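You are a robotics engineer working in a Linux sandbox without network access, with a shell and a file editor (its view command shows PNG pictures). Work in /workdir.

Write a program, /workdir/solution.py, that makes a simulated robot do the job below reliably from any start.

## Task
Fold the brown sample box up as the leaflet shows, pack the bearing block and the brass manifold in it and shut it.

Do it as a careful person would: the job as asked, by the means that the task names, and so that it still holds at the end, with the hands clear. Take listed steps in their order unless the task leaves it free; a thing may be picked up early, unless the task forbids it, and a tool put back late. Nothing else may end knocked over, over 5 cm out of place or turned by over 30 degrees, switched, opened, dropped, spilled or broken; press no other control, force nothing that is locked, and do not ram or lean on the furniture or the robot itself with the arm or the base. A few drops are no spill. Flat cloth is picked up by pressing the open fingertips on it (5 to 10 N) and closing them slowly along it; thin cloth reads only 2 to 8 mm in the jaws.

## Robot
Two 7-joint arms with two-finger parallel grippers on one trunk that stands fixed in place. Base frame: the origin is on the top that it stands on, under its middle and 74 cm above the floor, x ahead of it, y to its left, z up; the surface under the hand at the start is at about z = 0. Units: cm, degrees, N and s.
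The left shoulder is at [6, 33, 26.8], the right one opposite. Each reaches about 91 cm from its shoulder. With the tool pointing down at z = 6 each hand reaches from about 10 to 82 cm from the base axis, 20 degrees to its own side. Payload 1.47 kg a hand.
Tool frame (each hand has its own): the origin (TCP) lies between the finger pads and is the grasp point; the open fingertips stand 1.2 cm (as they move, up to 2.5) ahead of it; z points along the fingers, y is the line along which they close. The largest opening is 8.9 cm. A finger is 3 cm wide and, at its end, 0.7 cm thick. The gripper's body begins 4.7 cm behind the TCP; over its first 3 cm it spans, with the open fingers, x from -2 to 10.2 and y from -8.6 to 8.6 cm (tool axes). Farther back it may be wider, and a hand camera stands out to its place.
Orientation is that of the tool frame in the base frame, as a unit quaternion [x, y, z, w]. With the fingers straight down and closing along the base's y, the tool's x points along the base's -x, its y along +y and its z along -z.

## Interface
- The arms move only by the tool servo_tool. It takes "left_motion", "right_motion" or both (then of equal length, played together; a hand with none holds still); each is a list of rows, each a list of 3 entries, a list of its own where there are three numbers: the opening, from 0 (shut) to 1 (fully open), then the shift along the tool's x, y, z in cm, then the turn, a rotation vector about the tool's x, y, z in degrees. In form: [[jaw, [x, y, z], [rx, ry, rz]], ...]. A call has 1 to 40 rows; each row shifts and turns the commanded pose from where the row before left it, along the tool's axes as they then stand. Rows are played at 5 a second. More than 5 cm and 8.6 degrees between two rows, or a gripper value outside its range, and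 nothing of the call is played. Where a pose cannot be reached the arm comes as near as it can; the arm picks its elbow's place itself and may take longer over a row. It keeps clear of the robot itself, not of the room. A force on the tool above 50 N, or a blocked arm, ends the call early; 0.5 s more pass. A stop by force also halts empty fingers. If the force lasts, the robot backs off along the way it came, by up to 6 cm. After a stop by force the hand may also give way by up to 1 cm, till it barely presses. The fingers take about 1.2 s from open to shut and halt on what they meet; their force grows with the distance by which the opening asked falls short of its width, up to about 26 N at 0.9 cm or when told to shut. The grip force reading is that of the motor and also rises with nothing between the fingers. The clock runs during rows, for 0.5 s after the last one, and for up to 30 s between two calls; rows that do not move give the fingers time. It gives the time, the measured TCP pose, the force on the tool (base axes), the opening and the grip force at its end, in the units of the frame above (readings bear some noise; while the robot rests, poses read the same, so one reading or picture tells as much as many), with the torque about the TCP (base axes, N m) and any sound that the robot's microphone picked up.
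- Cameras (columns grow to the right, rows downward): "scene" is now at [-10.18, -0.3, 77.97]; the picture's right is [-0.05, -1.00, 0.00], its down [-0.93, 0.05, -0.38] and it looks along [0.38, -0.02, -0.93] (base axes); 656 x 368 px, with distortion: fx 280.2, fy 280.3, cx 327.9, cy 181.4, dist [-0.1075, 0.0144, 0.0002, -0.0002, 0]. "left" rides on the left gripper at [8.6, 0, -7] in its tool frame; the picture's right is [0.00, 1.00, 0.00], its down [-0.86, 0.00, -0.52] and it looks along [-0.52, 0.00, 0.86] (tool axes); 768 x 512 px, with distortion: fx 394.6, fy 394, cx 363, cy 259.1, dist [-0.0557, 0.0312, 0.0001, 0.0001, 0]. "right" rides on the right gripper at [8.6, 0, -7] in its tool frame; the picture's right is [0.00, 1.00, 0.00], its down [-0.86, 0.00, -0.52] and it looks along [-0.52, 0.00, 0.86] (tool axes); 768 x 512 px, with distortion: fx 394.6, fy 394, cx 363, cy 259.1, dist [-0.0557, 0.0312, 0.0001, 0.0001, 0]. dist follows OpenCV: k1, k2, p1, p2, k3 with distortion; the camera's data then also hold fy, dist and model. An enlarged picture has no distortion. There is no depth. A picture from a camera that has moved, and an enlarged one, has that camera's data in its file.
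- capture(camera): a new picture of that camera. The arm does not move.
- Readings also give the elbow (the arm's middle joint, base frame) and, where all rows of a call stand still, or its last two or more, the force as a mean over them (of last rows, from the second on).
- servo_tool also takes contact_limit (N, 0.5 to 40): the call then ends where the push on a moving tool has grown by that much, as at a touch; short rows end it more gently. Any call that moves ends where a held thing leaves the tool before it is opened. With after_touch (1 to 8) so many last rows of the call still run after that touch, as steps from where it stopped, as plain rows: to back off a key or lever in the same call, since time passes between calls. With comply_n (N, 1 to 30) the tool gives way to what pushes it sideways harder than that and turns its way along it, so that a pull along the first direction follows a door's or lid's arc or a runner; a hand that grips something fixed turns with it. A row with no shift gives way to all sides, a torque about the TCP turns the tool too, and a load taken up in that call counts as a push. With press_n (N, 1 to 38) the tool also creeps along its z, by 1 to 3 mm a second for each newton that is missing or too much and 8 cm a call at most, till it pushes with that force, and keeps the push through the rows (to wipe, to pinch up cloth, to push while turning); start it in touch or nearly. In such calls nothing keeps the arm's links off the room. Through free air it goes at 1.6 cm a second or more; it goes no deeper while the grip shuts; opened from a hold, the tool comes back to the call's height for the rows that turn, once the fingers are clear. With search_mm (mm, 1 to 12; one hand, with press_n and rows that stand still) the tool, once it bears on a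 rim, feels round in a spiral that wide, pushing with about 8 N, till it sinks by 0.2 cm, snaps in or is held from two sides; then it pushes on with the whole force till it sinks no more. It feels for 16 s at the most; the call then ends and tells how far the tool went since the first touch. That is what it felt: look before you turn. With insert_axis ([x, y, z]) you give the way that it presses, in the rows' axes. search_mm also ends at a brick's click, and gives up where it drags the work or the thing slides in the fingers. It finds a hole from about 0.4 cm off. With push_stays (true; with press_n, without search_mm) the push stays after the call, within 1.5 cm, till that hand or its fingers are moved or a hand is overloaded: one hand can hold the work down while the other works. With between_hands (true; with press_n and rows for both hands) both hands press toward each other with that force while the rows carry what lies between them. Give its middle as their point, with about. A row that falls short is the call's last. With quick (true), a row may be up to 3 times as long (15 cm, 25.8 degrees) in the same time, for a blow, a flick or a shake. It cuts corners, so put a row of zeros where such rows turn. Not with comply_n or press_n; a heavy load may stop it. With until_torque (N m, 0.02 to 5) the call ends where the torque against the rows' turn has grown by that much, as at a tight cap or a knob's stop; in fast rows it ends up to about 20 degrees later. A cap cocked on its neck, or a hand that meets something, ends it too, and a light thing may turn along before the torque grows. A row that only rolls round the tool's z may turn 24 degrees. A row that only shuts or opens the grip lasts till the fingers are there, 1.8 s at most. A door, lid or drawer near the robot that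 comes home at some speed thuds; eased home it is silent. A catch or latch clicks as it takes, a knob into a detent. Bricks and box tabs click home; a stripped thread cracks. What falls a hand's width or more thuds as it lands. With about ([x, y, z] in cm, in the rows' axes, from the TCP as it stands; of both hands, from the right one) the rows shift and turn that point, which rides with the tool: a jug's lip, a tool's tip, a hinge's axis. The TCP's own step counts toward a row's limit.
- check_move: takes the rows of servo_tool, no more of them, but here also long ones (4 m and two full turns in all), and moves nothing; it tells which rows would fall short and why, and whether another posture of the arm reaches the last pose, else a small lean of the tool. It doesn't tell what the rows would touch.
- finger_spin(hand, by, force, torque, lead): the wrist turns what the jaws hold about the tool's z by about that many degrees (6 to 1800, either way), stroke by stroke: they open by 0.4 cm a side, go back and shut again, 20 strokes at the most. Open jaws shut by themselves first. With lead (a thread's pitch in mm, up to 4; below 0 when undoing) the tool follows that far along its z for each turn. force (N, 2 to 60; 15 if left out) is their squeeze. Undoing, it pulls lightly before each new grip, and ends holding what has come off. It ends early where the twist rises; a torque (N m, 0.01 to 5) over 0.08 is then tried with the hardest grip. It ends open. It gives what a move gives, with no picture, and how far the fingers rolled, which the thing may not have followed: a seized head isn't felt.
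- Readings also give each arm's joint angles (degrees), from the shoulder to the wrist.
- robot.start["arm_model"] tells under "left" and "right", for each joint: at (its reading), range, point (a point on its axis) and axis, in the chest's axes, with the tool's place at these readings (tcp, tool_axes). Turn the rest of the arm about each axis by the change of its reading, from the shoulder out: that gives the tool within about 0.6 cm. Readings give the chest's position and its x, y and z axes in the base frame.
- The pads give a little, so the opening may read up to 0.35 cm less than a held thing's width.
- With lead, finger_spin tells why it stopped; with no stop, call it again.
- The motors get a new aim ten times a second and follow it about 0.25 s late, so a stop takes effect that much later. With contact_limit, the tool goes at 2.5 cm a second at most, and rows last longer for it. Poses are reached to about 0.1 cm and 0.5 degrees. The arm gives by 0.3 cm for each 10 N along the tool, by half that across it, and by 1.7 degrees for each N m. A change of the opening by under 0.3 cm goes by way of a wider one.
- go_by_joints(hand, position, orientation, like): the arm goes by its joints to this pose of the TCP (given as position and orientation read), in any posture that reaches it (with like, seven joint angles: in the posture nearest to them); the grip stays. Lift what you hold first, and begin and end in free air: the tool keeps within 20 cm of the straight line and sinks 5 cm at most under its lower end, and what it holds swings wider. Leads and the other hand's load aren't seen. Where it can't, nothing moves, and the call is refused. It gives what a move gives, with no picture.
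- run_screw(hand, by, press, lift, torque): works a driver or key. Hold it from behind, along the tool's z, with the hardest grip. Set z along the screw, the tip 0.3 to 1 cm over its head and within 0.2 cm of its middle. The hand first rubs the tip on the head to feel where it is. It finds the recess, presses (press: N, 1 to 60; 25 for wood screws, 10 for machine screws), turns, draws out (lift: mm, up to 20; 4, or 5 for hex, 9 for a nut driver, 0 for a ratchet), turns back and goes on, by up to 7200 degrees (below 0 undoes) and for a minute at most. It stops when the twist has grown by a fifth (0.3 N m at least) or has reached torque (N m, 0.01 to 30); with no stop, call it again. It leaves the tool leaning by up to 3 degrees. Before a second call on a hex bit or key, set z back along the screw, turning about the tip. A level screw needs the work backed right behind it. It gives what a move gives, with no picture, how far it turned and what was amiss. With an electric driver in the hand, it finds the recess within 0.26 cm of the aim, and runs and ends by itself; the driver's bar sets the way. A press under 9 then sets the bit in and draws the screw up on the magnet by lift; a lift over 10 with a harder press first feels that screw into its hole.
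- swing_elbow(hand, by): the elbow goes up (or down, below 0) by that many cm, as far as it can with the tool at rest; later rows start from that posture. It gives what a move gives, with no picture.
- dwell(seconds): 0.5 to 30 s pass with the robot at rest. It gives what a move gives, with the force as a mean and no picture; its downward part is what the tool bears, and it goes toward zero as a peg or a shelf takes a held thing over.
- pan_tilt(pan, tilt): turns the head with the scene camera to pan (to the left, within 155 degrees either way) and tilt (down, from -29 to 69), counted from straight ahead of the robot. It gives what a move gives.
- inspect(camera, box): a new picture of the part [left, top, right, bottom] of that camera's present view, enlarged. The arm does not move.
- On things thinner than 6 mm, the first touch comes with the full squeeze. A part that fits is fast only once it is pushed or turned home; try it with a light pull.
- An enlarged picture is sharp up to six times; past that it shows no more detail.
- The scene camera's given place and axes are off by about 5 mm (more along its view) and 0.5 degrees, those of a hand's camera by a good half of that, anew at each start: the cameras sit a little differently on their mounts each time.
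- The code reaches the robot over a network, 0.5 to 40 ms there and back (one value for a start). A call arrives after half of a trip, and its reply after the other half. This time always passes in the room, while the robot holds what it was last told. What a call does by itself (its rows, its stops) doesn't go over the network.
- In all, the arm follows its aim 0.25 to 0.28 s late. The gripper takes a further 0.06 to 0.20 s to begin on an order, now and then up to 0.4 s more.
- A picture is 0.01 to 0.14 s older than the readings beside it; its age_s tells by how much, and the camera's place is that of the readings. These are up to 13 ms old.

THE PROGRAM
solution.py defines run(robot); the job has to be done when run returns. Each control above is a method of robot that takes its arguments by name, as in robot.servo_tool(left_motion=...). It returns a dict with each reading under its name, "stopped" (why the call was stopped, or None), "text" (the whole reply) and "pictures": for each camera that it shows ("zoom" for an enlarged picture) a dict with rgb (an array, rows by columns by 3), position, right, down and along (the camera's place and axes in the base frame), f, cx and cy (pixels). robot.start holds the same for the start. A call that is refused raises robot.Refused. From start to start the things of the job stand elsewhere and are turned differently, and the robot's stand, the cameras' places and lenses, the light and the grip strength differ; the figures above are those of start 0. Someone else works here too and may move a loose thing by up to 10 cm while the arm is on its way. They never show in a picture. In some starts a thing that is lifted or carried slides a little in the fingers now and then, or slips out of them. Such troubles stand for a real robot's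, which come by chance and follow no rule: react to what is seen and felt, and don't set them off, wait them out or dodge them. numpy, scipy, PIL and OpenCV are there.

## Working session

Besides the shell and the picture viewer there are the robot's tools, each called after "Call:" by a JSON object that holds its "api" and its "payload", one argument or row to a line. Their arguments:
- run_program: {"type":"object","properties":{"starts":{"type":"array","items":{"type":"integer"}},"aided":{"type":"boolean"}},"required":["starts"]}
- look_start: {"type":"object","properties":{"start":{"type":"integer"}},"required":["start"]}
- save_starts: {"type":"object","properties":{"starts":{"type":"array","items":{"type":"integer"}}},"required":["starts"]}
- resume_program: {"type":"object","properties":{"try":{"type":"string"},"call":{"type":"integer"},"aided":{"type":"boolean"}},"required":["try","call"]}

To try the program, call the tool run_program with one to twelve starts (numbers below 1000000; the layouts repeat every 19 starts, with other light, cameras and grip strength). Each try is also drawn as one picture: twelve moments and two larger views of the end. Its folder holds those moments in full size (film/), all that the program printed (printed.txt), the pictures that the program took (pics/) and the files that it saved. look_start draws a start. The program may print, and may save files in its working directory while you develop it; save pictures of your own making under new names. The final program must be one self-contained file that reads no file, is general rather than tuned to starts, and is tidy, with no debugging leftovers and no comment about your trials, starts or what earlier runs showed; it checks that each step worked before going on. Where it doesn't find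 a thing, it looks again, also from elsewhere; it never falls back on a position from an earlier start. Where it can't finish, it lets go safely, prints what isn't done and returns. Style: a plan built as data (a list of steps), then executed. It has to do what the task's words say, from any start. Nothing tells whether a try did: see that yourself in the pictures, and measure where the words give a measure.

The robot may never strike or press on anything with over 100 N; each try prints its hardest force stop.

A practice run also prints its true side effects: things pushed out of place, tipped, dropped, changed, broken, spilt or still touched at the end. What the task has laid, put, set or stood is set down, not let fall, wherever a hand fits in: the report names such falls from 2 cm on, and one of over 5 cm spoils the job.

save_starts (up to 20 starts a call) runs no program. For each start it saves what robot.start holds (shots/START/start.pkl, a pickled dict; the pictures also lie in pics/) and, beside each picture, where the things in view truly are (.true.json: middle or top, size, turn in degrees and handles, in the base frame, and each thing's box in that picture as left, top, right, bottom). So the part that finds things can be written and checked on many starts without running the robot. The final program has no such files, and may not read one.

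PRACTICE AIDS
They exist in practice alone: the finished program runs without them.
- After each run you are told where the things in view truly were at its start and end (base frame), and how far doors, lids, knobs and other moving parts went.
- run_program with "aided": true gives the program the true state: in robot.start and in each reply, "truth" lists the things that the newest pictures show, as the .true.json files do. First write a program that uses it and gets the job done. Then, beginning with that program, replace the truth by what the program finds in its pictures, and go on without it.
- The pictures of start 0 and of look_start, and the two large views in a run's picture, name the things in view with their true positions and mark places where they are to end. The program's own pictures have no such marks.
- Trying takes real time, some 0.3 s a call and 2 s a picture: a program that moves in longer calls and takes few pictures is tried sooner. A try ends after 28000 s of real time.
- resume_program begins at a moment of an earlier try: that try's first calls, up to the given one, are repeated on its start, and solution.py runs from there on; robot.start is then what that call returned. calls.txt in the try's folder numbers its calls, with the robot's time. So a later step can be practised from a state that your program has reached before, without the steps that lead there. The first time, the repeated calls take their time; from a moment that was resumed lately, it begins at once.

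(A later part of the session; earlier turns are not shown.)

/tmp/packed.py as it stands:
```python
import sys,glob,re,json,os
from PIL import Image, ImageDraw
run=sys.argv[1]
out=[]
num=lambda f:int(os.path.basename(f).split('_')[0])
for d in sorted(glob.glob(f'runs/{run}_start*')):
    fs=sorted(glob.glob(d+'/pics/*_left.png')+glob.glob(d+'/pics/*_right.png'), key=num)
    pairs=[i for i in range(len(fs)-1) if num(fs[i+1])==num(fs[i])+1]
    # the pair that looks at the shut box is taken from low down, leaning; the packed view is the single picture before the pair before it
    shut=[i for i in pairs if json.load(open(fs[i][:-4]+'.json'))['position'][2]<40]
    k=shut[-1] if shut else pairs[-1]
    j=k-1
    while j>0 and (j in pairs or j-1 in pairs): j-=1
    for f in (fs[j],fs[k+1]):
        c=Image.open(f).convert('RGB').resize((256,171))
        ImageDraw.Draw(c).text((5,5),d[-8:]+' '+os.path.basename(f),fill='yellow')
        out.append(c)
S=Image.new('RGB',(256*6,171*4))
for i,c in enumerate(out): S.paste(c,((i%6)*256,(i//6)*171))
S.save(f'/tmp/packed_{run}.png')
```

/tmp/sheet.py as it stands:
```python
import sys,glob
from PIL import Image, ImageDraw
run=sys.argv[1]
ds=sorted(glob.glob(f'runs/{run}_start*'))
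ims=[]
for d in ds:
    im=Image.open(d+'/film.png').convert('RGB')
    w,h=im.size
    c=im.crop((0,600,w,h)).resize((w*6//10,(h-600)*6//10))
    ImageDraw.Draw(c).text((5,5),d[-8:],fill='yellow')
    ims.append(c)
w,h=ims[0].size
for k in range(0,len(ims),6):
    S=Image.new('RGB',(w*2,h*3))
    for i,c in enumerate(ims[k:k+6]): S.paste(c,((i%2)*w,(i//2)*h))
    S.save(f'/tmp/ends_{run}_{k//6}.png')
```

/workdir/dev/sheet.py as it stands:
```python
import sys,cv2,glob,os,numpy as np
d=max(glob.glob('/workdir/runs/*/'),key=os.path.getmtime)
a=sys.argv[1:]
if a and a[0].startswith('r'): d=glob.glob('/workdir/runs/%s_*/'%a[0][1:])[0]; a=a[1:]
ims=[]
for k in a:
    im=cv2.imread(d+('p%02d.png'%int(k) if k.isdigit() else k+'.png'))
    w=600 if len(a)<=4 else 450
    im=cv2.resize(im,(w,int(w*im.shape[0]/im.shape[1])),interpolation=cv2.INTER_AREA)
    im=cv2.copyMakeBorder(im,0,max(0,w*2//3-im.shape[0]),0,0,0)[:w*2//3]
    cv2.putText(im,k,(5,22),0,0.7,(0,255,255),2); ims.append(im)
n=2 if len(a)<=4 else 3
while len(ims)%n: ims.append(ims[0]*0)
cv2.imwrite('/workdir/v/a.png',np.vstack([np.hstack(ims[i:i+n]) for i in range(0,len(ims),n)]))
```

Call:
{"api": "run_program", "payload": {
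  "starts": [212,213,214,215,216,217,218,219,220,223,224,226]
}}

```text
start 212: the program ran to its end; ended at 1090 s after 619 calls; force stops 0; side effects: none; picture: runs/097_start212/film.png
truly, at the start (base frame, cm): brown sample box middle [-0.3, -15.6, 0.2], turned 2.0 degrees; bearing block middle [51.1, -35.3, 0.9], turned 7.0 degrees; brown sample box inside top [-0.3, -15.4, 0.3], turned 2.0 degrees; brass manifold middle [23.5, 31.8, 0.9], turned -161.0 degrees; leaflet middle [33.6, -1.9, 13.3], turned -84.0 degrees; stapler arm middle [34.5, -35.9, 4.1], turned to -0.0 degrees (shut 0.0, open 9.0); stapler middle [34.5, -36.0, 1.6], turned 77.0 degrees
truly, at the end (base frame, cm): brown sample box middle [14.0, -17.0, 0.2], turned 1.0 degrees; brown sample box inside top [14.0, -16.8, 0.3], turned 1.0 degrees; stapler arm middle [34.5, -35.9, 4.1], turned to -0.0 degrees (shut 0.0, open 9.0)
truly, parts that move: stapler arm turns from 0 (shut) to 9 (open) degrees: -0 at the start, -0 to -0 on the way, -0 at the end; brown sample box right lid wing turns from 90 (shut) to 0 (open) degrees: 0 at the start, 0 to 156.1 on the way, 92.2 at the end; brown sample box lid flap turns from 90 (shut) to 0 (open) degrees: 0 at the start, 0 to 115.3 on the way, 87.6 at the end; brown sample box right back ear turns from 90 (shut) to 0 (open) degrees: 0 at the start, -19 to 148.4 on the way, 89.5 at the end; brown sample box lid turns from 90 (shut) to 0 (open) degrees: 0 at the start, -0.6 to 92.1 on the way, 92.1 at the end; brown sample box back wall turns from 90 (shut) to 0 (open) degrees: -0 at the start, -0.1 to 90.5 on the way, 87.7 at the end; brown sample box right side turns from 90 (shut) to 0 (open) degrees: -0 at the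 start, -0 to 143.2 on the way, 90.1 at the end; brown sample box left lid wing turns from 90 (shut) to 0 (open) degrees: 0 at the start, 0 to 151.2 on the way, 89.9 at the end
The box is folded, packed and shut.

start 213: the program ran to its end; ended at 1104 s after 633 calls; force stops 1, the hardest at 50 N; side effects: none; picture: runs/097_start213/film.png
truly, at the start (base frame, cm): brown sample box middle [3.3, -16.3, 0.2], turned -6.0 degrees; bearing block middle [53.3, -41.4, 0.9], turned -67.0 degrees; brown sample box inside top [3.4, -16.1, 0.3], turned -6.0 degrees; brass manifold middle [23.4, 36.6, 0.9], turned -153.0 degrees; stapler arm middle [34.5, -35.9, 4.1], turned to -0.0 degrees (shut 0.0, open 9.0); leaflet middle [34.7, 4.6, 13.3], turned -87.0 degrees; stapler middle [34.5, -36.0, 1.6], turned 77.0 degrees; brown sample box right front ear middle [13.6, -28.2, 0.2], turned to -0.0 degrees (shut 90.0, open 0.0); brown sample box inner wall middle [1.6, -33.3, 0.2], turned to -0.0 degrees (shut 90.0, open 0.0); brown sample box right side middle [14.7, -17.5, 0.2], turned to -0.0 degrees (shut 90.0, open 0.0); brown sample box wall top middle [1.9, -30.2, 0.2], turned to -0.0 degrees (shut 90.0, open 0.0); brown sample box right back ear middle [15.8, -6.8, 0.2], turned to 0.0 degrees (shut 90.0, open 0.0); brown sample box front wall middle [2.2, -27.2, 0.2], turned to -0.0 degrees (shut 90.0, open 0.0); brown sample box right lid wing middle [15.8, 4.2, 0.2], turned to 0.0 degrees (shut 90.0, open 0.0)
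truly, at the end (base frame, cm): brown sample box middle [14.0, -15.9, 0.2], turned 0.0 degrees; stapler arm middle [34.5, -35.9, 4.1], turned to -0.0 degrees (shut 0.0, open 9.0)
truly, parts that move: stapler arm turns from 0 (shut) to 9 (open) degrees: -0 at the start, -0 to -0 on the way, -0 at the end; brown sample box right front ear turns from 90 (shut) to 0 (open) degrees: -0 at the start, -19.9 to 146.2 on the way, 89.6 at the end; brown sample box inner wall turns from 90 (shut) to 0 (open) degrees: -0 at the start, -0 to 108.3 on the way, 96.1 at the end; brown sample box right side turns from 90 (shut) to 0 (open) degrees: -0 at the start, -0.1 to 143.5 on the way, 90.2 at the end; brown sample box wall top turns from 90 (shut) to 0 (open) degrees: -0 at the start, -0 to 98.2 on the way, 83.1 at the end; brown sample box right back ear turns from 90 (shut) to 0 (open) degrees: 0 at the start, -19.8 to 147.6 on the way, 89.5 at the end; brown sample box front wall turns from 90 (shut) to 0 (open) degrees: -0 at the start, -0.1 to 93.1 on the way, 89.5 at the end; brown sample box right lid wing turns from 90 (shut) to 0 (open) degrees: 0 at the start, 0 to 158.8 on the way, 93.6 at the end
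Trying to lay the blank out: a pose was out of reach.
The box is folded, packed and shut.

start 214: the program ran to its end; ended at 1023 s after 572 calls; force stops 0; side effects: none; picture: runs/097_start214/film.png
truly, at the start (base frame, cm): brown sample box middle [15.6, 13.8, 0.2], turned -7.0 degrees; bearing block middle [28.4, -6.1, 0.9], turned -58.0 degrees; brown sample box inside top [15.6, 13.9, 0.3], turned -7.0 degrees; brass manifold middle [22.0, 54.8, 0.9], turned 104.0 degrees; leaflet middle [48.5, 16.0, 13.3], turned -100.0 degrees; stapler arm middle [39.5, -15.9, 4.1], turned to -0.0 degrees (shut 0.0, open 9.0); brown sample box right side middle [26.9, 12.4, 0.2], turned to -0.0 degrees (shut 90.0, open 0.0); stapler middle [39.5, -16.0, 1.6], turned 77.0 degrees; brown sample box right front ear middle [25.6, 1.7, 0.2], turned to -0.0 degrees (shut 90.0, open 0.0); brown sample box right back ear middle [28.2, 23.0, 0.2], turned to 0.0 degrees (shut 90.0, open 0.0); brown sample box lid flap middle [19.5, 44.8, 0.2], turned to 0.0 degrees (shut 90.0, open 0.0); brown sample box front wall middle [14.2, 2.9, 0.2], turned to -0.0 degrees (shut 90.0, open 0.0); brown sample box wall top middle [13.8, -0.1, 0.2], turned to -0.0 degrees (shut 90.0, open 0.0); brown sample box right lid wing middle [28.5, 34.0, 0.2], turned to 0.0 degrees (shut 90.0, open 0.0); brown sample box inner wall middle [13.5, -3.1, 0.2], turned to -0.0 degrees (shut 90.0, open 0.0); brown sample box back wall middle [17.0, 24.6, 0.2], turned to -0.0 degrees (shut 90.0, open 0.0)
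truly, at the end (base frame, cm): brown sample box middle [21.9, -16.8, 0.2], turned 1.0 degrees; brown sample box wall top middle [22.0, -24.7, 5.7], turned to 80.8 degrees (shut 90.0, open 0.0)
truly, parts that move: stapler arm turns from 0 (shut) to 9 (open) degrees: -0 at the start, -0 to -0 on the way, -0 at the end; brown sample box right side turns from 90 (shut) to 0 (open) degrees: -0 at the start, -0 to 144.5 on the way, 90 at the end; brown sample box right front ear turns from 90 (shut) to 0 (open) degrees: -0 at the start, -22.7 to 147.6 on the way, 89.6 at the end; brown sample box right back ear turns from 90 (shut) to 0 (open) degrees: 0 at the start, -22.6 to 146.9 on the way, 89.5 at the end; brown sample box lid flap turns from 90 (shut) to 0 (open) degrees: 0 at the start, 0 to 114.2 on the way, 87.5 at the end; brown sample box front wall turns from 90 (shut) to 0 (open) degrees: -0 at the start, -0.1 to 91.8 on the way, 89.6 at the end; brown sample box wall top turns from 90 (shut) to 0 (open) degrees: -0 at the start, -0.1 to 97.4 on the way, 80.8 at the end; brown sample box right lid wing turns from 90 (shut) to 0 (open) degrees: 0 at the start, 0 to 158.3 on the way, 93.1 at the end
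The box is folded, packed and shut.

start 215: the program ran to its end; ended at 1156 s after 639 calls; force stops 0; side effects: none; picture: runs/097_start215/film.png
truly, at the start (base frame, cm): brown sample box middle [24.7, 29.7, 0.2], turned -36.0 degrees; bearing block middle [36.7, -20.9, 0.9], turned 55.0 degrees; brown sample box inside top [24.8, 29.8, 0.3], turned -36.0 degrees; brass manifold middle [58.8, 42.0, 0.9], turned -41.0 degrees; leaflet middle [46.1, 9.1, 13.3], turned -133.0 degrees; brown sample box lid middle [37.1, 47.0, 0.2], turned to 0.0 degrees (shut 90.0, open 0.0); brown sample box lid flap middle [42.9, 55.1, 0.2], turned to 0.0 degrees (shut 90.0, open 0.0); brown sample box left lid wing middle [28.9, 53.3, 0.2], turned to 0.0 degrees (shut 90.0, open 0.0); brown sample box right lid wing middle [45.7, 41.3, 0.2], turned to 0.0 degrees (shut 90.0, open 0.0); brown sample box back wall middle [31.1, 38.6, 0.2], turned to -0.0 degrees (shut 90.0, open 0.0); brown sample box right front ear middle [27.8, 14.3, 0.2], turned to -0.0 degrees (shut 90.0, open 0.0); brown sample box right back ear middle [40.3, 31.8, 0.2], turned to 0.0 degrees (shut 90.0, open 0.0); brown sample box right side middle [34.0, 23.0, 0.2], turned to -0.0 degrees (shut 90.0, open 0.0); stapler arm middle [20.3, -14.4, 4.1], turned to -0.0 degrees (shut 0.0, open 9.0); stapler middle [20.2, -14.5, 1.6], turned 32.0 degrees; brown sample box left side middle [15.4, 36.3, 0.2], turned to -0.0 degrees (shut 90.0, open 0.0)
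truly, at the end (base frame, cm): brown sample box middle [23.9, 19.6, 0.2], turned 1.0 degrees
truly, parts that move: brown sample box lid turns from 90 (shut) to 0 (open) degrees: 0 at the start, -0.6 to 92.5 on the way, 92.5 at the end; brown sample box lid flap turns from 90 (shut) to 0 (open) degrees: 0 at the start, 0 to 113.9 on the way, 87.3 at the end; brown sample box left lid wing turns from 90 (shut) to 0 (open) degrees: 0 at the start, 0 to 155.6 on the way, 91.7 at the end; brown sample box right lid wing turns from 90 (shut) to 0 (open) degrees: 0 at the start, 0 to 157.1 on the way, 92.7 at the end; brown sample box back wall turns from 90 (shut) to 0 (open) degrees: -0 at the start, -0 to 90.5 on the way, 87.7 at the end; brown sample box right front ear turns from 90 (shut) to 0 (open) degrees: -0 at the start, -18.3 to 147.3 on the way, 89.6 at the end; brown sample box right back ear turns from 90 (shut) to 0 (open) degrees: 0 at the start, -18.3 to 147.1 on the way, 89.5 at the end; brown sample box right side turns from 90 (shut) to 0 (open) degrees: -0 at the start, -0 to 142.9 on the way, 89.9 at the end
Trying to push the box aside: the box is still in the way.
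The box is folded, packed and shut.

start 216: the program ran to its end; ended at 1157 s after 654 calls; force stops 0; side effects: none; picture: runs/097_start216/film.png
truly, at the start (base frame, cm): brown sample box middle [23.6, 26.1, 0.2], turned -63.0 degrees; bearing block middle [25.4, -23.1, 0.9], turned -111.0 degrees; brown sample box inside top [23.7, 26.2, 0.3], turned -63.0 degrees; brass manifold middle [55.4, 48.3, 0.9], turned -168.0 degrees; leaflet middle [49.4, 8.5, 13.3], turned -134.0 degrees; brown sample box left lid wing middle [38.1, 45.2, 0.2], turned to 0.0 degrees (shut 90.0, open 0.0); brown sample box left back ear middle [27.9, 41.2, 0.2], turned to 0.0 degrees (shut 90.0, open 0.0); brown sample box lid middle [42.5, 35.9, 0.2], turned to 0.0 degrees (shut 90.0, open 0.0); brown sample box back wall middle [33.3, 31.1, 0.2], turned to -0.0 degrees (shut 90.0, open 0.0); brown sample box right side middle [28.8, 15.9, 0.2], turned to -0.0 degrees (shut 90.0, open 0.0); brown sample box lid flap middle [51.3, 40.4, 0.2], turned to 0.0 degrees (shut 90.0, open 0.0); brown sample box left side middle [18.3, 36.2, 0.2], turned to -0.0 degrees (shut 90.0, open 0.0); brown sample box right back ear middle [38.4, 20.9, 0.2], turned to 0.0 degrees (shut 90.0, open 0.0); brown sample box right front ear middle [19.2, 11.0, 0.2], turned to -0.0 degrees (shut 90.0, open 0.0); brown sample box right lid wing middle [47.5, 26.8, 0.2], turned to 0.0 degrees (shut 90.0, open 0.0); stapler arm middle [20.3, -14.4, 4.1], turned to -0.0 degrees (shut 0.0, open 9.0)
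truly, at the end (base frame, cm): brown sample box middle [17.8, 4.4, 0.2], turned 1.0 degrees; brown sample box inside top [17.8, 4.6, 0.3], turned 1.0 degrees
truly, parts that move: brown sample box left lid wing turns from 90 (shut) to 0 (open) degrees: 0 at the start, 0 to 154.4 on the way, 91.4 at the end; brown sample box left back ear turns from 90 (shut) to 0 (open) degrees: 0 at the start, -21.4 to 147.7 on the way, 89.5 at the end; brown sample box lid turns from 90 (shut) to 0 (open) degrees: 0 at the start, -0.7 to 92.1 on the way, 92.1 at the end; brown sample box back wall turns from 90 (shut) to 0 (open) degrees: -0 at the start, -0.1 to 90.5 on the way, 87.9 at the end; brown sample box right side turns from 90 (shut) to 0 (open) degrees: -0 at the start, -0.1 to 146.3 on the way, 90.1 at the end; brown sample box lid flap turns from 90 (shut) to 0 (open) degrees: 0 at the start, 0 to 116 on the way, 87.7 at the end; brown sample box left side turns from 90 (shut) to 0 (open) degrees: -0 at the start, -0 to 144 on the way, 89.3 at the end; brown sample box right back ear turns from 90 (shut) to 0 (open) degrees: 0 at the start, -27.6 to 145.6 on the way, 89.5 at the end
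The box is folded, packed and shut.

start 217: the program ran to its end; ended at 1021 s after 551 calls; force stops 0; side effects: none; picture: runs/097_start217/film.png
truly, at the start (base frame, cm): brown sample box middle [16.5, -2.5, 0.2], turned 7.0 degrees; bearing block middle [57.7, -10.8, 0.9], turned 13.0 degrees; brown sample box inside top [16.5, -2.3, 0.3], turned 7.0 degrees; brass manifold middle [24.2, 43.5, 0.9], turned -47.0 degrees; leaflet middle [40.2, 11.9, 13.3], turned -85.0 degrees; stapler arm middle [39.5, -20.9, 4.1], turned to -0.0 degrees (shut 0.0, open 9.0); brown sample box right side middle [27.8, -1.0, 0.2], turned to -0.0 degrees (shut 90.0, open 0.0); brown sample box right lid wing middle [24.1, 20.3, 0.2], turned to 0.0 degrees (shut 90.0, open 0.0); brown sample box right front ear middle [29.2, -11.7, 0.2], turned to -0.0 degrees (shut 90.0, open 0.0); stapler middle [39.5, -21.0, 1.6], turned 77.0 degrees; brown sample box right back ear middle [26.5, 9.6, 0.2], turned to 0.0 degrees (shut 90.0, open 0.0); brown sample box front wall middle [17.9, -13.3, 0.2], turned to -0.0 degrees (shut 90.0, open 0.0); brown sample box lid middle [13.9, 18.7, 0.2], turned to 0.0 degrees (shut 90.0, open 0.0); brown sample box wall top middle [18.3, -16.4, 0.2], turned to -0.0 degrees (shut 90.0, open 0.0); brown sample box lid flap middle [12.6, 28.6, 0.2], turned to 0.0 degrees (shut 90.0, open 0.0); brown sample box inner wall middle [18.6, -19.4, 0.2], turned to -0.0 degrees (shut 90.0, open 0.0)
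truly, at the end (base frame, cm): brown sample box middle [21.9, -17.7, 0.2], turned 1.0 degrees; brown sample box wall top middle [22.0, -25.6, 5.7], turned to 84.0 degrees (shut 90.0, open 0.0)
truly, parts that move: stapler arm turns from 0 (shut) to 9 (open) degrees: -0 at the start, -0 to -0 on the way, -0 at the end; brown sample box right side turns from 90 (shut) to 0 (open) degrees: -0 at the start, -0 to 143.2 on the way, 90 at the end; brown sample box right lid wing turns from 90 (shut) to 0 (open) degrees: 0 at the start, 0 to 158.6 on the way, 93 at the end; brown sample box right front ear turns from 90 (shut) to 0 (open) degrees: -0 at the start, -19.2 to 147.5 on the way, 89.6 at the end; brown sample box right back ear turns from 90 (shut) to 0 (open) degrees: 0 at the start, -19.1 to 146.8 on the way, 89.5 at the end; brown sample box front wall turns from 90 (shut) to 0 (open) degrees: -0 at the start, -0.1 to 91.9 on the way, 89.5 at the end; brown sample box lid turns from 90 (shut) to 0 (open) degrees: 0 at the start, -0.7 to 92.4 on the way, 92.4 at the end; brown sample box wall top turns from 90 (shut) to 0 (open) degrees: -0 at the start, -0.5 to 97.4 on the way, 84 at the end
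The box is folded, packed and shut.

start 218: the program ran to its end; ended at 998 s after 550 calls; force stops 0; side effects: none; picture: runs/097_start218/film.png
truly, at the start (base frame, cm): brown sample box middle [16.6, 11.4, 0.2], turned 17.0 degrees; bearing block middle [55.8, -15.6, 0.9], turned -57.0 degrees; brown sample box inside top [16.5, 11.5, 0.3], turned 17.0 degrees; brass manifold middle [22.2, 55.9, 0.9], turned 114.0 degrees; leaflet middle [44.8, 20.0, 13.3], turned -89.0 degrees; brown sample box right front ear middle [30.6, 4.3, 0.2], turned to -0.0 degrees (shut 90.0, open 0.0); stapler arm middle [39.5, -15.9, 4.1], turned to -0.0 degrees (shut 0.0, open 9.0); brown sample box right side middle [27.5, 14.6, 0.2], turned to -0.0 degrees (shut 90.0, open 0.0); stapler middle [39.5, -16.0, 1.6], turned 77.0 degrees; brown sample box wall top middle [20.6, -2.1, 0.2], turned to -0.0 degrees (shut 90.0, open 0.0); brown sample box front wall middle [19.7, 0.9, 0.2], turned to -0.0 degrees (shut 90.0, open 0.0); brown sample box inner wall middle [21.4, -5.0, 0.2], turned to -0.0 degrees (shut 90.0, open 0.0); brown sample box right back ear middle [24.4, 24.9, 0.2], turned to 0.0 degrees (shut 90.0, open 0.0); brown sample box left front ear middle [8.7, -2.2, 0.2], turned to -0.0 degrees (shut 90.0, open 0.0); brown sample box back wall middle [13.5, 21.8, 0.2], turned to -0.0 degrees (shut 90.0, open 0.0)
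truly, at the end (base frame, cm): brown sample box middle [21.9, -16.7, 0.2], turned 0.0 degrees; brown sample box wall top middle [21.9, -24.6, 5.7], turned to 82.9 degrees (shut 90.0, open 0.0)
truly, parts that move: brown sample box right front ear turns from 90 (shut) to 0 (open) degrees: -0 at the start, -23 to 146.4 on the way, 89.6 at the end; stapler arm turns from 0 (shut) to 9 (open) degrees: -0 at the start, -0 to -0 on the way, -0 at the end; brown sample box right side turns from 90 (shut) to 0 (open) degrees: -0 at the start, -0 to 144.6 on the way, 89.7 at the end; brown sample box wall top turns from 90 (shut) to 0 (open) degrees: -0 at the start, -0.1 to 98.1 on the way, 82.9 at the end; brown sample box front wall turns from 90 (shut) to 0 (open) degrees: -0 at the start, -0.1 to 92 on the way, 89.5 at the end; brown sample box inner wall turns from 90 (shut) to 0 (open) degrees: -0 at the start, -0 to 108.3 on the way, 96.3 at the end; brown sample box right back ear turns from 90 (shut) to 0 (open) degrees: 0 at the start, -23 to 145.5 on the way, 89.5 at the end; brown sample box left front ear turns from 90 (shut) to 0 (open) degrees: -0 at the start, -21.5 to 147.2 on the way, 89.6 at the end
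The box is folded, packed and shut.

start 219: the program ran to its end; ended at 1106 s after 624 calls; force stops 0; side effects: none; picture: runs/097_start219/film.png
truly, at the start (base frame, cm): brown sample box middle [15.3, -13.6, 0.2], turned 2.0 degrees; brown sample box inside top [15.3, -13.4, 0.3], turned 2.0 degrees; brass manifold middle [30.4, 34.0, 0.9], turned 74.0 degrees; leaflet middle [41.2, 0.6, 13.3], turned -95.0 degrees; stapler arm middle [39.5, -30.9, 4.1], turned to -0.0 degrees (shut 0.0, open 9.0); stapler middle [39.5, -31.0, 1.6], turned 77.0 degrees; brown sample box right front ear middle [27.1, -23.9, 0.2], turned to -0.0 degrees (shut 90.0, open 0.0); brown sample box right lid wing middle [24.7, 8.5, 0.2], turned to 0.0 degrees (shut 90.0, open 0.0); brown sample box right side middle [26.7, -13.1, 0.2], turned to -0.0 degrees (shut 90.0, open 0.0); brown sample box right back ear middle [26.2, -2.4, 0.2], turned to 0.0 degrees (shut 90.0, open 0.0); brown sample box front wall middle [15.7, -24.5, 0.2], turned to -0.0 degrees (shut 90.0, open 0.0); brown sample box wall top middle [15.9, -27.6, 0.2], turned to -0.0 degrees (shut 90.0, open 0.0); brown sample box inner wall middle [16.0, -30.6, 0.2], turned to -0.0 degrees (shut 90.0, open 0.0); brown sample box lid middle [14.4, 7.7, 0.2], turned to 0.0 degrees (shut 90.0, open 0.0); brown sample box lid flap middle [14.0, 17.6, 0.2], turned to 0.0 degrees (shut 90.0, open 0.0); brown sample box back wall middle [14.8, -2.7, 0.2], turned to -0.0 degrees (shut 90.0, open 0.0)
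truly, at the end (base frame, cm): brown sample box middle [19.9, -16.5, 0.2], turned 0.0 degrees; stapler arm middle [39.9, -30.8, 4.1], turned to -0.0 degrees (shut 0.0, open 9.0); brown sample box wall top middle [19.9, -24.4, 5.7], turned to 84.0 degrees (shut 90.0, open 0.0)
truly, parts that move: stapler arm turns from 0 (shut) to 9 (open) degrees: -0 at the start, -0 to -0 on the way, -0 at the end; brown sample box right front ear turns from 90 (shut) to 0 (open) degrees: -0 at the start, -19.2 to 147.7 on the way, 89.6 at the end; brown sample box right lid wing turns from 90 (shut) to 0 (open) degrees: 0 at the start, 0 to 156.3 on the way, 92 at the end; brown sample box right side turns from 90 (shut) to 0 (open) degrees: -0 at the start, -0.1 to 143.2 on the way, 89.8 at the end; brown sample box right back ear turns from 90 (shut) to 0 (open) degrees: 0 at the start, -19.1 to 146.9 on the way, 89.5 at the end; brown sample box front wall turns from 90 (shut) to 0 (open) degrees: -0 at the start, -0.1 to 92.8 on the way, 89.5 at the end; brown sample box wall top turns from 90 (shut) to 0 (open) degrees: -0 at the start, -0 to 97.7 on the way, 84 at the end; brown sample box inner wall turns from 90 (shut) to 0 (open) degrees: -0 at the start, -0 to 104.3 on the way, 95.2 at the end
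Trying to pack the manifold: what was held slipped from the fingers.
Trying to pack the manifold: the manifold is not in the fingers.
Trying to pack the manifold: what was held slipped from the fingers.
The box is folded, packed and shut.

start 220: the program ran to its end; ended at 1097 s after 618 calls; force stops 0; side effects: none; picture: runs/097_start220/film.png
truly, at the start (base frame, cm): brown sample box middle [1.8, -16.0, 0.2], turned -8.0 degrees; bearing block middle [49.5, -56.1, 0.9], turned -50.0 degrees; brown sample box inside top [1.8, -15.9, 0.3], turned -8.0 degrees; brass manifold middle [21.6, 24.5, 0.9], turned -19.0 degrees; leaflet middle [39.3, -9.5, 13.3], turned -93.0 degrees; stapler arm middle [34.5, -45.9, 4.1], turned to -0.0 degrees (shut 0.0, open 9.0); stapler middle [34.5, -46.0, 1.6], turned 77.0 degrees; brown sample box right back ear middle [14.6, -7.0, 0.2], turned to 0.0 degrees (shut 90.0, open 0.0); brown sample box right lid wing middle [15.1, 3.9, 0.2], turned to 0.0 degrees (shut 90.0, open 0.0); brown sample box right side middle [13.1, -17.7, 0.2], turned to -0.0 degrees (shut 90.0, open 0.0)
truly, at the end (base frame, cm): brown sample box middle [17.9, -16.7, 0.2], turned 1.0 degrees; stapler arm middle [34.5, -45.9, 4.1], turned to -0.0 degrees (shut 0.0, open 9.0)
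truly, parts that move: stapler arm turns from 0 (shut) to 9 (open) degrees: -0 at the start, -0 to -0 on the way, -0 at the end; brown sample box right back ear turns from 90 (shut) to 0 (open) degrees: 0 at the start, -14.6 to 146.7 on the way, 89.5 at the end; brown sample box right lid wing turns from 90 (shut) to 0 (open) degrees: 0 at the start, 0 to 155.1 on the way, 91.3 at the end; brown sample box right side turns from 90 (shut) to 0 (open) degrees: -0 at the start, -0.1 to 141.7 on the way, 90 at the end; brown sample box lid flap turns from 90 (shut) to 0 (open) degrees: 0 at the start, -0.1 to 114.5 on the way, 87.3 at the end; brown sample box lid turns from 90 (shut) to 0 (open) degrees: 0 at the start, -0.6 to 92.5 on the way, 92.4 at the end; brown sample box back wall turns from 90 (shut) to 0 (open) degrees: -0 at the start, -0.3 to 90.5 on the way, 87.7 at the end; brown sample box left lid wing turns from 90 (shut) to 0 (open) degrees: 0 at the start, 0 to 155.2 on the way, 91.2 at the end
Trying to pack the bearing block: the bearing block is not in the fingers.
The box is folded, packed and shut.

start 223: the program ran to its end; ended at 1005 s after 542 calls; force stops 0; side effects: none; picture: runs/097_start223/film.png
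truly, at the start (base frame, cm): brown sample box middle [9.9, -17.8, 0.2], turned 3.0 degrees; bearing block middle [56.5, -15.1, 0.9], turned 87.0 degrees; brown sample box inside top [9.9, -17.7, 0.3], turned 3.0 degrees; brass manifold middle [26.5, 24.6, 0.9], turned -21.0 degrees; leaflet middle [38.6, -6.1, 13.3], turned -101.0 degrees; stapler arm middle [39.5, -40.9, 4.1], turned to -0.0 degrees (shut 0.0, open 9.0); stapler middle [39.5, -41.0, 1.6], turned 77.0 degrees; brown sample box right lid wing middle [18.9, 4.4, 0.2], turned to 0.0 degrees (shut 90.0, open 0.0); brown sample box right back ear middle [20.6, -6.4, 0.2], turned to 0.0 degrees (shut 90.0, open 0.0); brown sample box right side middle [21.3, -17.2, 0.2], turned to -0.0 degrees (shut 90.0, open 0.0); brown sample box right front ear middle [21.9, -27.9, 0.2], turned to -0.0 degrees (shut 90.0, open 0.0); brown sample box lid middle [8.7, 3.5, 0.2], turned to 0.0 degrees (shut 90.0, open 0.0); brown sample box back wall middle [9.2, -6.9, 0.2], turned to -0.0 degrees (shut 90.0, open 0.0); brown sample box lid flap middle [8.1, 13.4, 0.2], turned to 0.0 degrees (shut 90.0, open 0.0); brown sample box inner wall middle [10.9, -34.9, 0.2], turned to -0.0 degrees (shut 90.0, open 0.0); brown sample box wall top middle [10.7, -31.8, 0.2], turned to -0.0 degrees (shut 90.0, open 0.0)
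truly, at the end (base frame, cm): brown sample box middle [14.0, -17.1, 0.2], turned 1.0 degrees; brown sample box inside top [14.0, -16.9, 0.3], turned 1.0 degrees; stapler arm middle [39.5, -40.9, 4.1], turned to -0.0 degrees (shut 0.0, open 9.0)
truly, parts that move: stapler arm turns from 0 (shut) to 9 (open) degrees: -0 at the start, -0 to -0 on the way, -0 at the end; brown sample box right lid wing turns from 90 (shut) to 0 (open) degrees: 0 at the start, 0 to 156.4 on the way, 92 at the end; brown sample box right back ear turns from 90 (shut) to 0 (open) degrees: 0 at the start, -17.7 to 147 on the way, 89.5 at the end; brown sample box right side turns from 90 (shut) to 0 (open) degrees: -0 at the start, -0 to 142.7 on the way, 89.9 at the end; brown sample box right front ear turns from 90 (shut) to 0 (open) degrees: -0 at the start, -17.7 to 148.4 on the way, 89.6 at the end; brown sample box lid turns from 90 (shut) to 0 (open) degrees: 0 at the start, -0.7 to 92.2 on the way, 92.2 at the end; brown sample box back wall turns from 90 (shut) to 0 (open) degrees: -0 at the start, -0.2 to 90.5 on the way, 87.7 at the end; brown sample box lid flap turns from 90 (shut) to 0 (open) degrees: 0 at the start, 0 to 112.6 on the way, 87.6 at the end
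The box is folded, packed and shut.

start 224: the program ran to its end; ended at 1101 s after 653 calls; force stops 3, the hardest at 50 N; side effects: none; picture: runs/097_start224/film.png
truly, at the start (base frame, cm): brown sample box middle [3.9, -17.5, 0.2], turned -9.0 degrees; bearing block middle [45.3, -34.5, 0.9], turned 95.0 degrees; brown sample box inside top [3.9, -17.3, 0.3], turned -9.0 degrees; brass manifold middle [25.2, 30.1, 0.9], turned -142.0 degrees; leaflet middle [35.3, -2.0, 13.3], turned -90.0 degrees; stapler arm middle [34.5, -35.9, 4.1], turned to -0.0 degrees (shut 0.0, open 9.0); stapler middle [34.5, -36.0, 1.6], turned 77.0 degrees; brown sample box right lid wing middle [17.6, 2.2, 0.2], turned to 0.0 degrees (shut 90.0, open 0.0); brown sample box right back ear middle [16.9, -8.7, 0.2], turned to 0.0 degrees (shut 90.0, open 0.0); brown sample box right side middle [15.2, -19.3, 0.2], turned to -0.0 degrees (shut 90.0, open 0.0); brown sample box right front ear middle [13.4, -30.0, 0.2], turned to -0.0 degrees (shut 90.0, open 0.0)
truly, at the end (base frame, cm): brown sample box middle [14.1, -16.9, 0.2], turned 0.0 degrees; stapler arm middle [34.5, -35.9, 4.1], turned to -0.0 degrees (shut 0.0, open 9.0)
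truly, parts that move: stapler arm turns from 0 (shut) to 9 (open) degrees: -0 at the start, -0 to -0 on the way, -0 at the end; brown sample box right lid wing turns from 90 (shut) to 0 (open) degrees: 0 at the start, 0 to 158.5 on the way, 93.1 at the end; brown sample box right back ear turns from 90 (shut) to 0 (open) degrees: 0 at the start, -23.5 to 146.5 on the way, 89.5 at the end; brown sample box right side turns from 90 (shut) to 0 (open) degrees: -0 at the start, -0 to 144.8 on the way, 89.9 at the end; brown sample box right front ear turns from 90 (shut) to 0 (open) degrees: -0 at the start, -23.6 to 148 on the way, 89.6 at the end; brown sample box lid flap turns from 90 (shut) to 0 (open) degrees: 0 at the start, 0 to 113.1 on the way, 87.4 at the end; brown sample box lid turns from 90 (shut) to 0 (open) degrees: 0 at the start, -0.6 to 92.3 on the way, 92.3 at the end; brown sample box back wall turns from 90 (shut) to 0 (open) degrees: -0 at the start, -0 to 90.4 on the way, 87.7 at the end
The box is folded, packed and shut.

start 226: the program ran to its end; ended at 1028 s after 569 calls; force stops 2, the hardest at 50 N; side effects: none; picture: runs/097_start226/film.png
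truly, at the start (base frame, cm): brown sample box middle [6.0, 16.1, 0.2], turned 15.0 degrees; bearing block middle [50.4, -23.9, 0.9], turned 51.0 degrees; brown sample box inside top [6.0, 16.3, 0.3], turned 15.0 degrees; brass manifold middle [25.4, 52.4, 0.9], turned 128.0 degrees; leaflet middle [37.8, 18.4, 13.3], turned -91.0 degrees; stapler arm middle [39.5, -15.9, 4.1], turned to -0.0 degrees (shut 0.0, open 9.0); stapler middle [39.5, -16.0, 1.6], turned 77.0 degrees; brown sample box right front ear middle [19.8, 8.6, 0.2], turned to -0.0 degrees (shut 90.0, open 0.0); brown sample box lid flap middle [-1.9, 46.4, 0.2], turned to 0.0 degrees (shut 90.0, open 0.0); brown sample box right side middle [17.1, 19.0, 0.2], turned to -0.0 degrees (shut 90.0, open 0.0); brown sample box inner wall middle [10.3, -0.4, 0.2], turned to -0.0 degrees (shut 90.0, open 0.0); brown sample box wall top middle [9.6, 2.6, 0.2], turned to -0.0 degrees (shut 90.0, open 0.0); brown sample box front wall middle [8.8, 5.6, 0.2], turned to -0.0 degrees (shut 90.0, open 0.0); brown sample box right lid wing middle [10.5, 39.7, 0.2], turned to 0.0 degrees (shut 90.0, open 0.0)
truly, at the end (base frame, cm): brown sample box middle [22.0, -16.8, 0.2], turned 2.0 degrees; brown sample box wall top middle [22.2, -24.7, 5.7], turned to 83.0 degrees (shut 90.0, open 0.0); leaflet middle [38.1, 18.6, 13.3], turned -90.0 degrees
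truly, parts that move: stapler arm turns from 0 (shut) to 9 (open) degrees: -0 at the start, -0 to -0 on the way, -0 at the end; brown sample box right front ear turns from 90 (shut) to 0 (open) degrees: -0 at the start, -19.7 to 148.1 on the way, 89.6 at the end; brown sample box lid flap turns from 90 (shut) to 0 (open) degrees: 0 at the start, 0 to 113.3 on the way, 87.6 at the end; brown sample box right side turns from 90 (shut) to 0 (open) degrees: -0 at the start, -0 to 143.4 on the way, 90.1 at the end; brown sample box inner wall turns from 90 (shut) to 0 (open) degrees: -0 at the start, -0 to 109.6 on the way, 96.2 at the end; brown sample box wall top turns from 90 (shut) to 0 (open) degrees: -0 at the start, -0.1 to 97.5 on the way, 83 at the end; brown sample box front wall turns from 90 (shut) to 0 (open) degrees: -0 at the start, -0.1 to 92 on the way, 89.5 at the end; brown sample box right lid wing turns from 90 (shut) to 0 (open) degrees: 0 at the start, 0 to 155.3 on the way, 91.4 at the end
Trying to pack the manifold: the manifold is not in the fingers.
The box is folded, packed and shut.
```

```bash
cd /workdir; python /tmp/sheet.py 097; python /tmp/packed.py 097
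```

```text
(no output)
```

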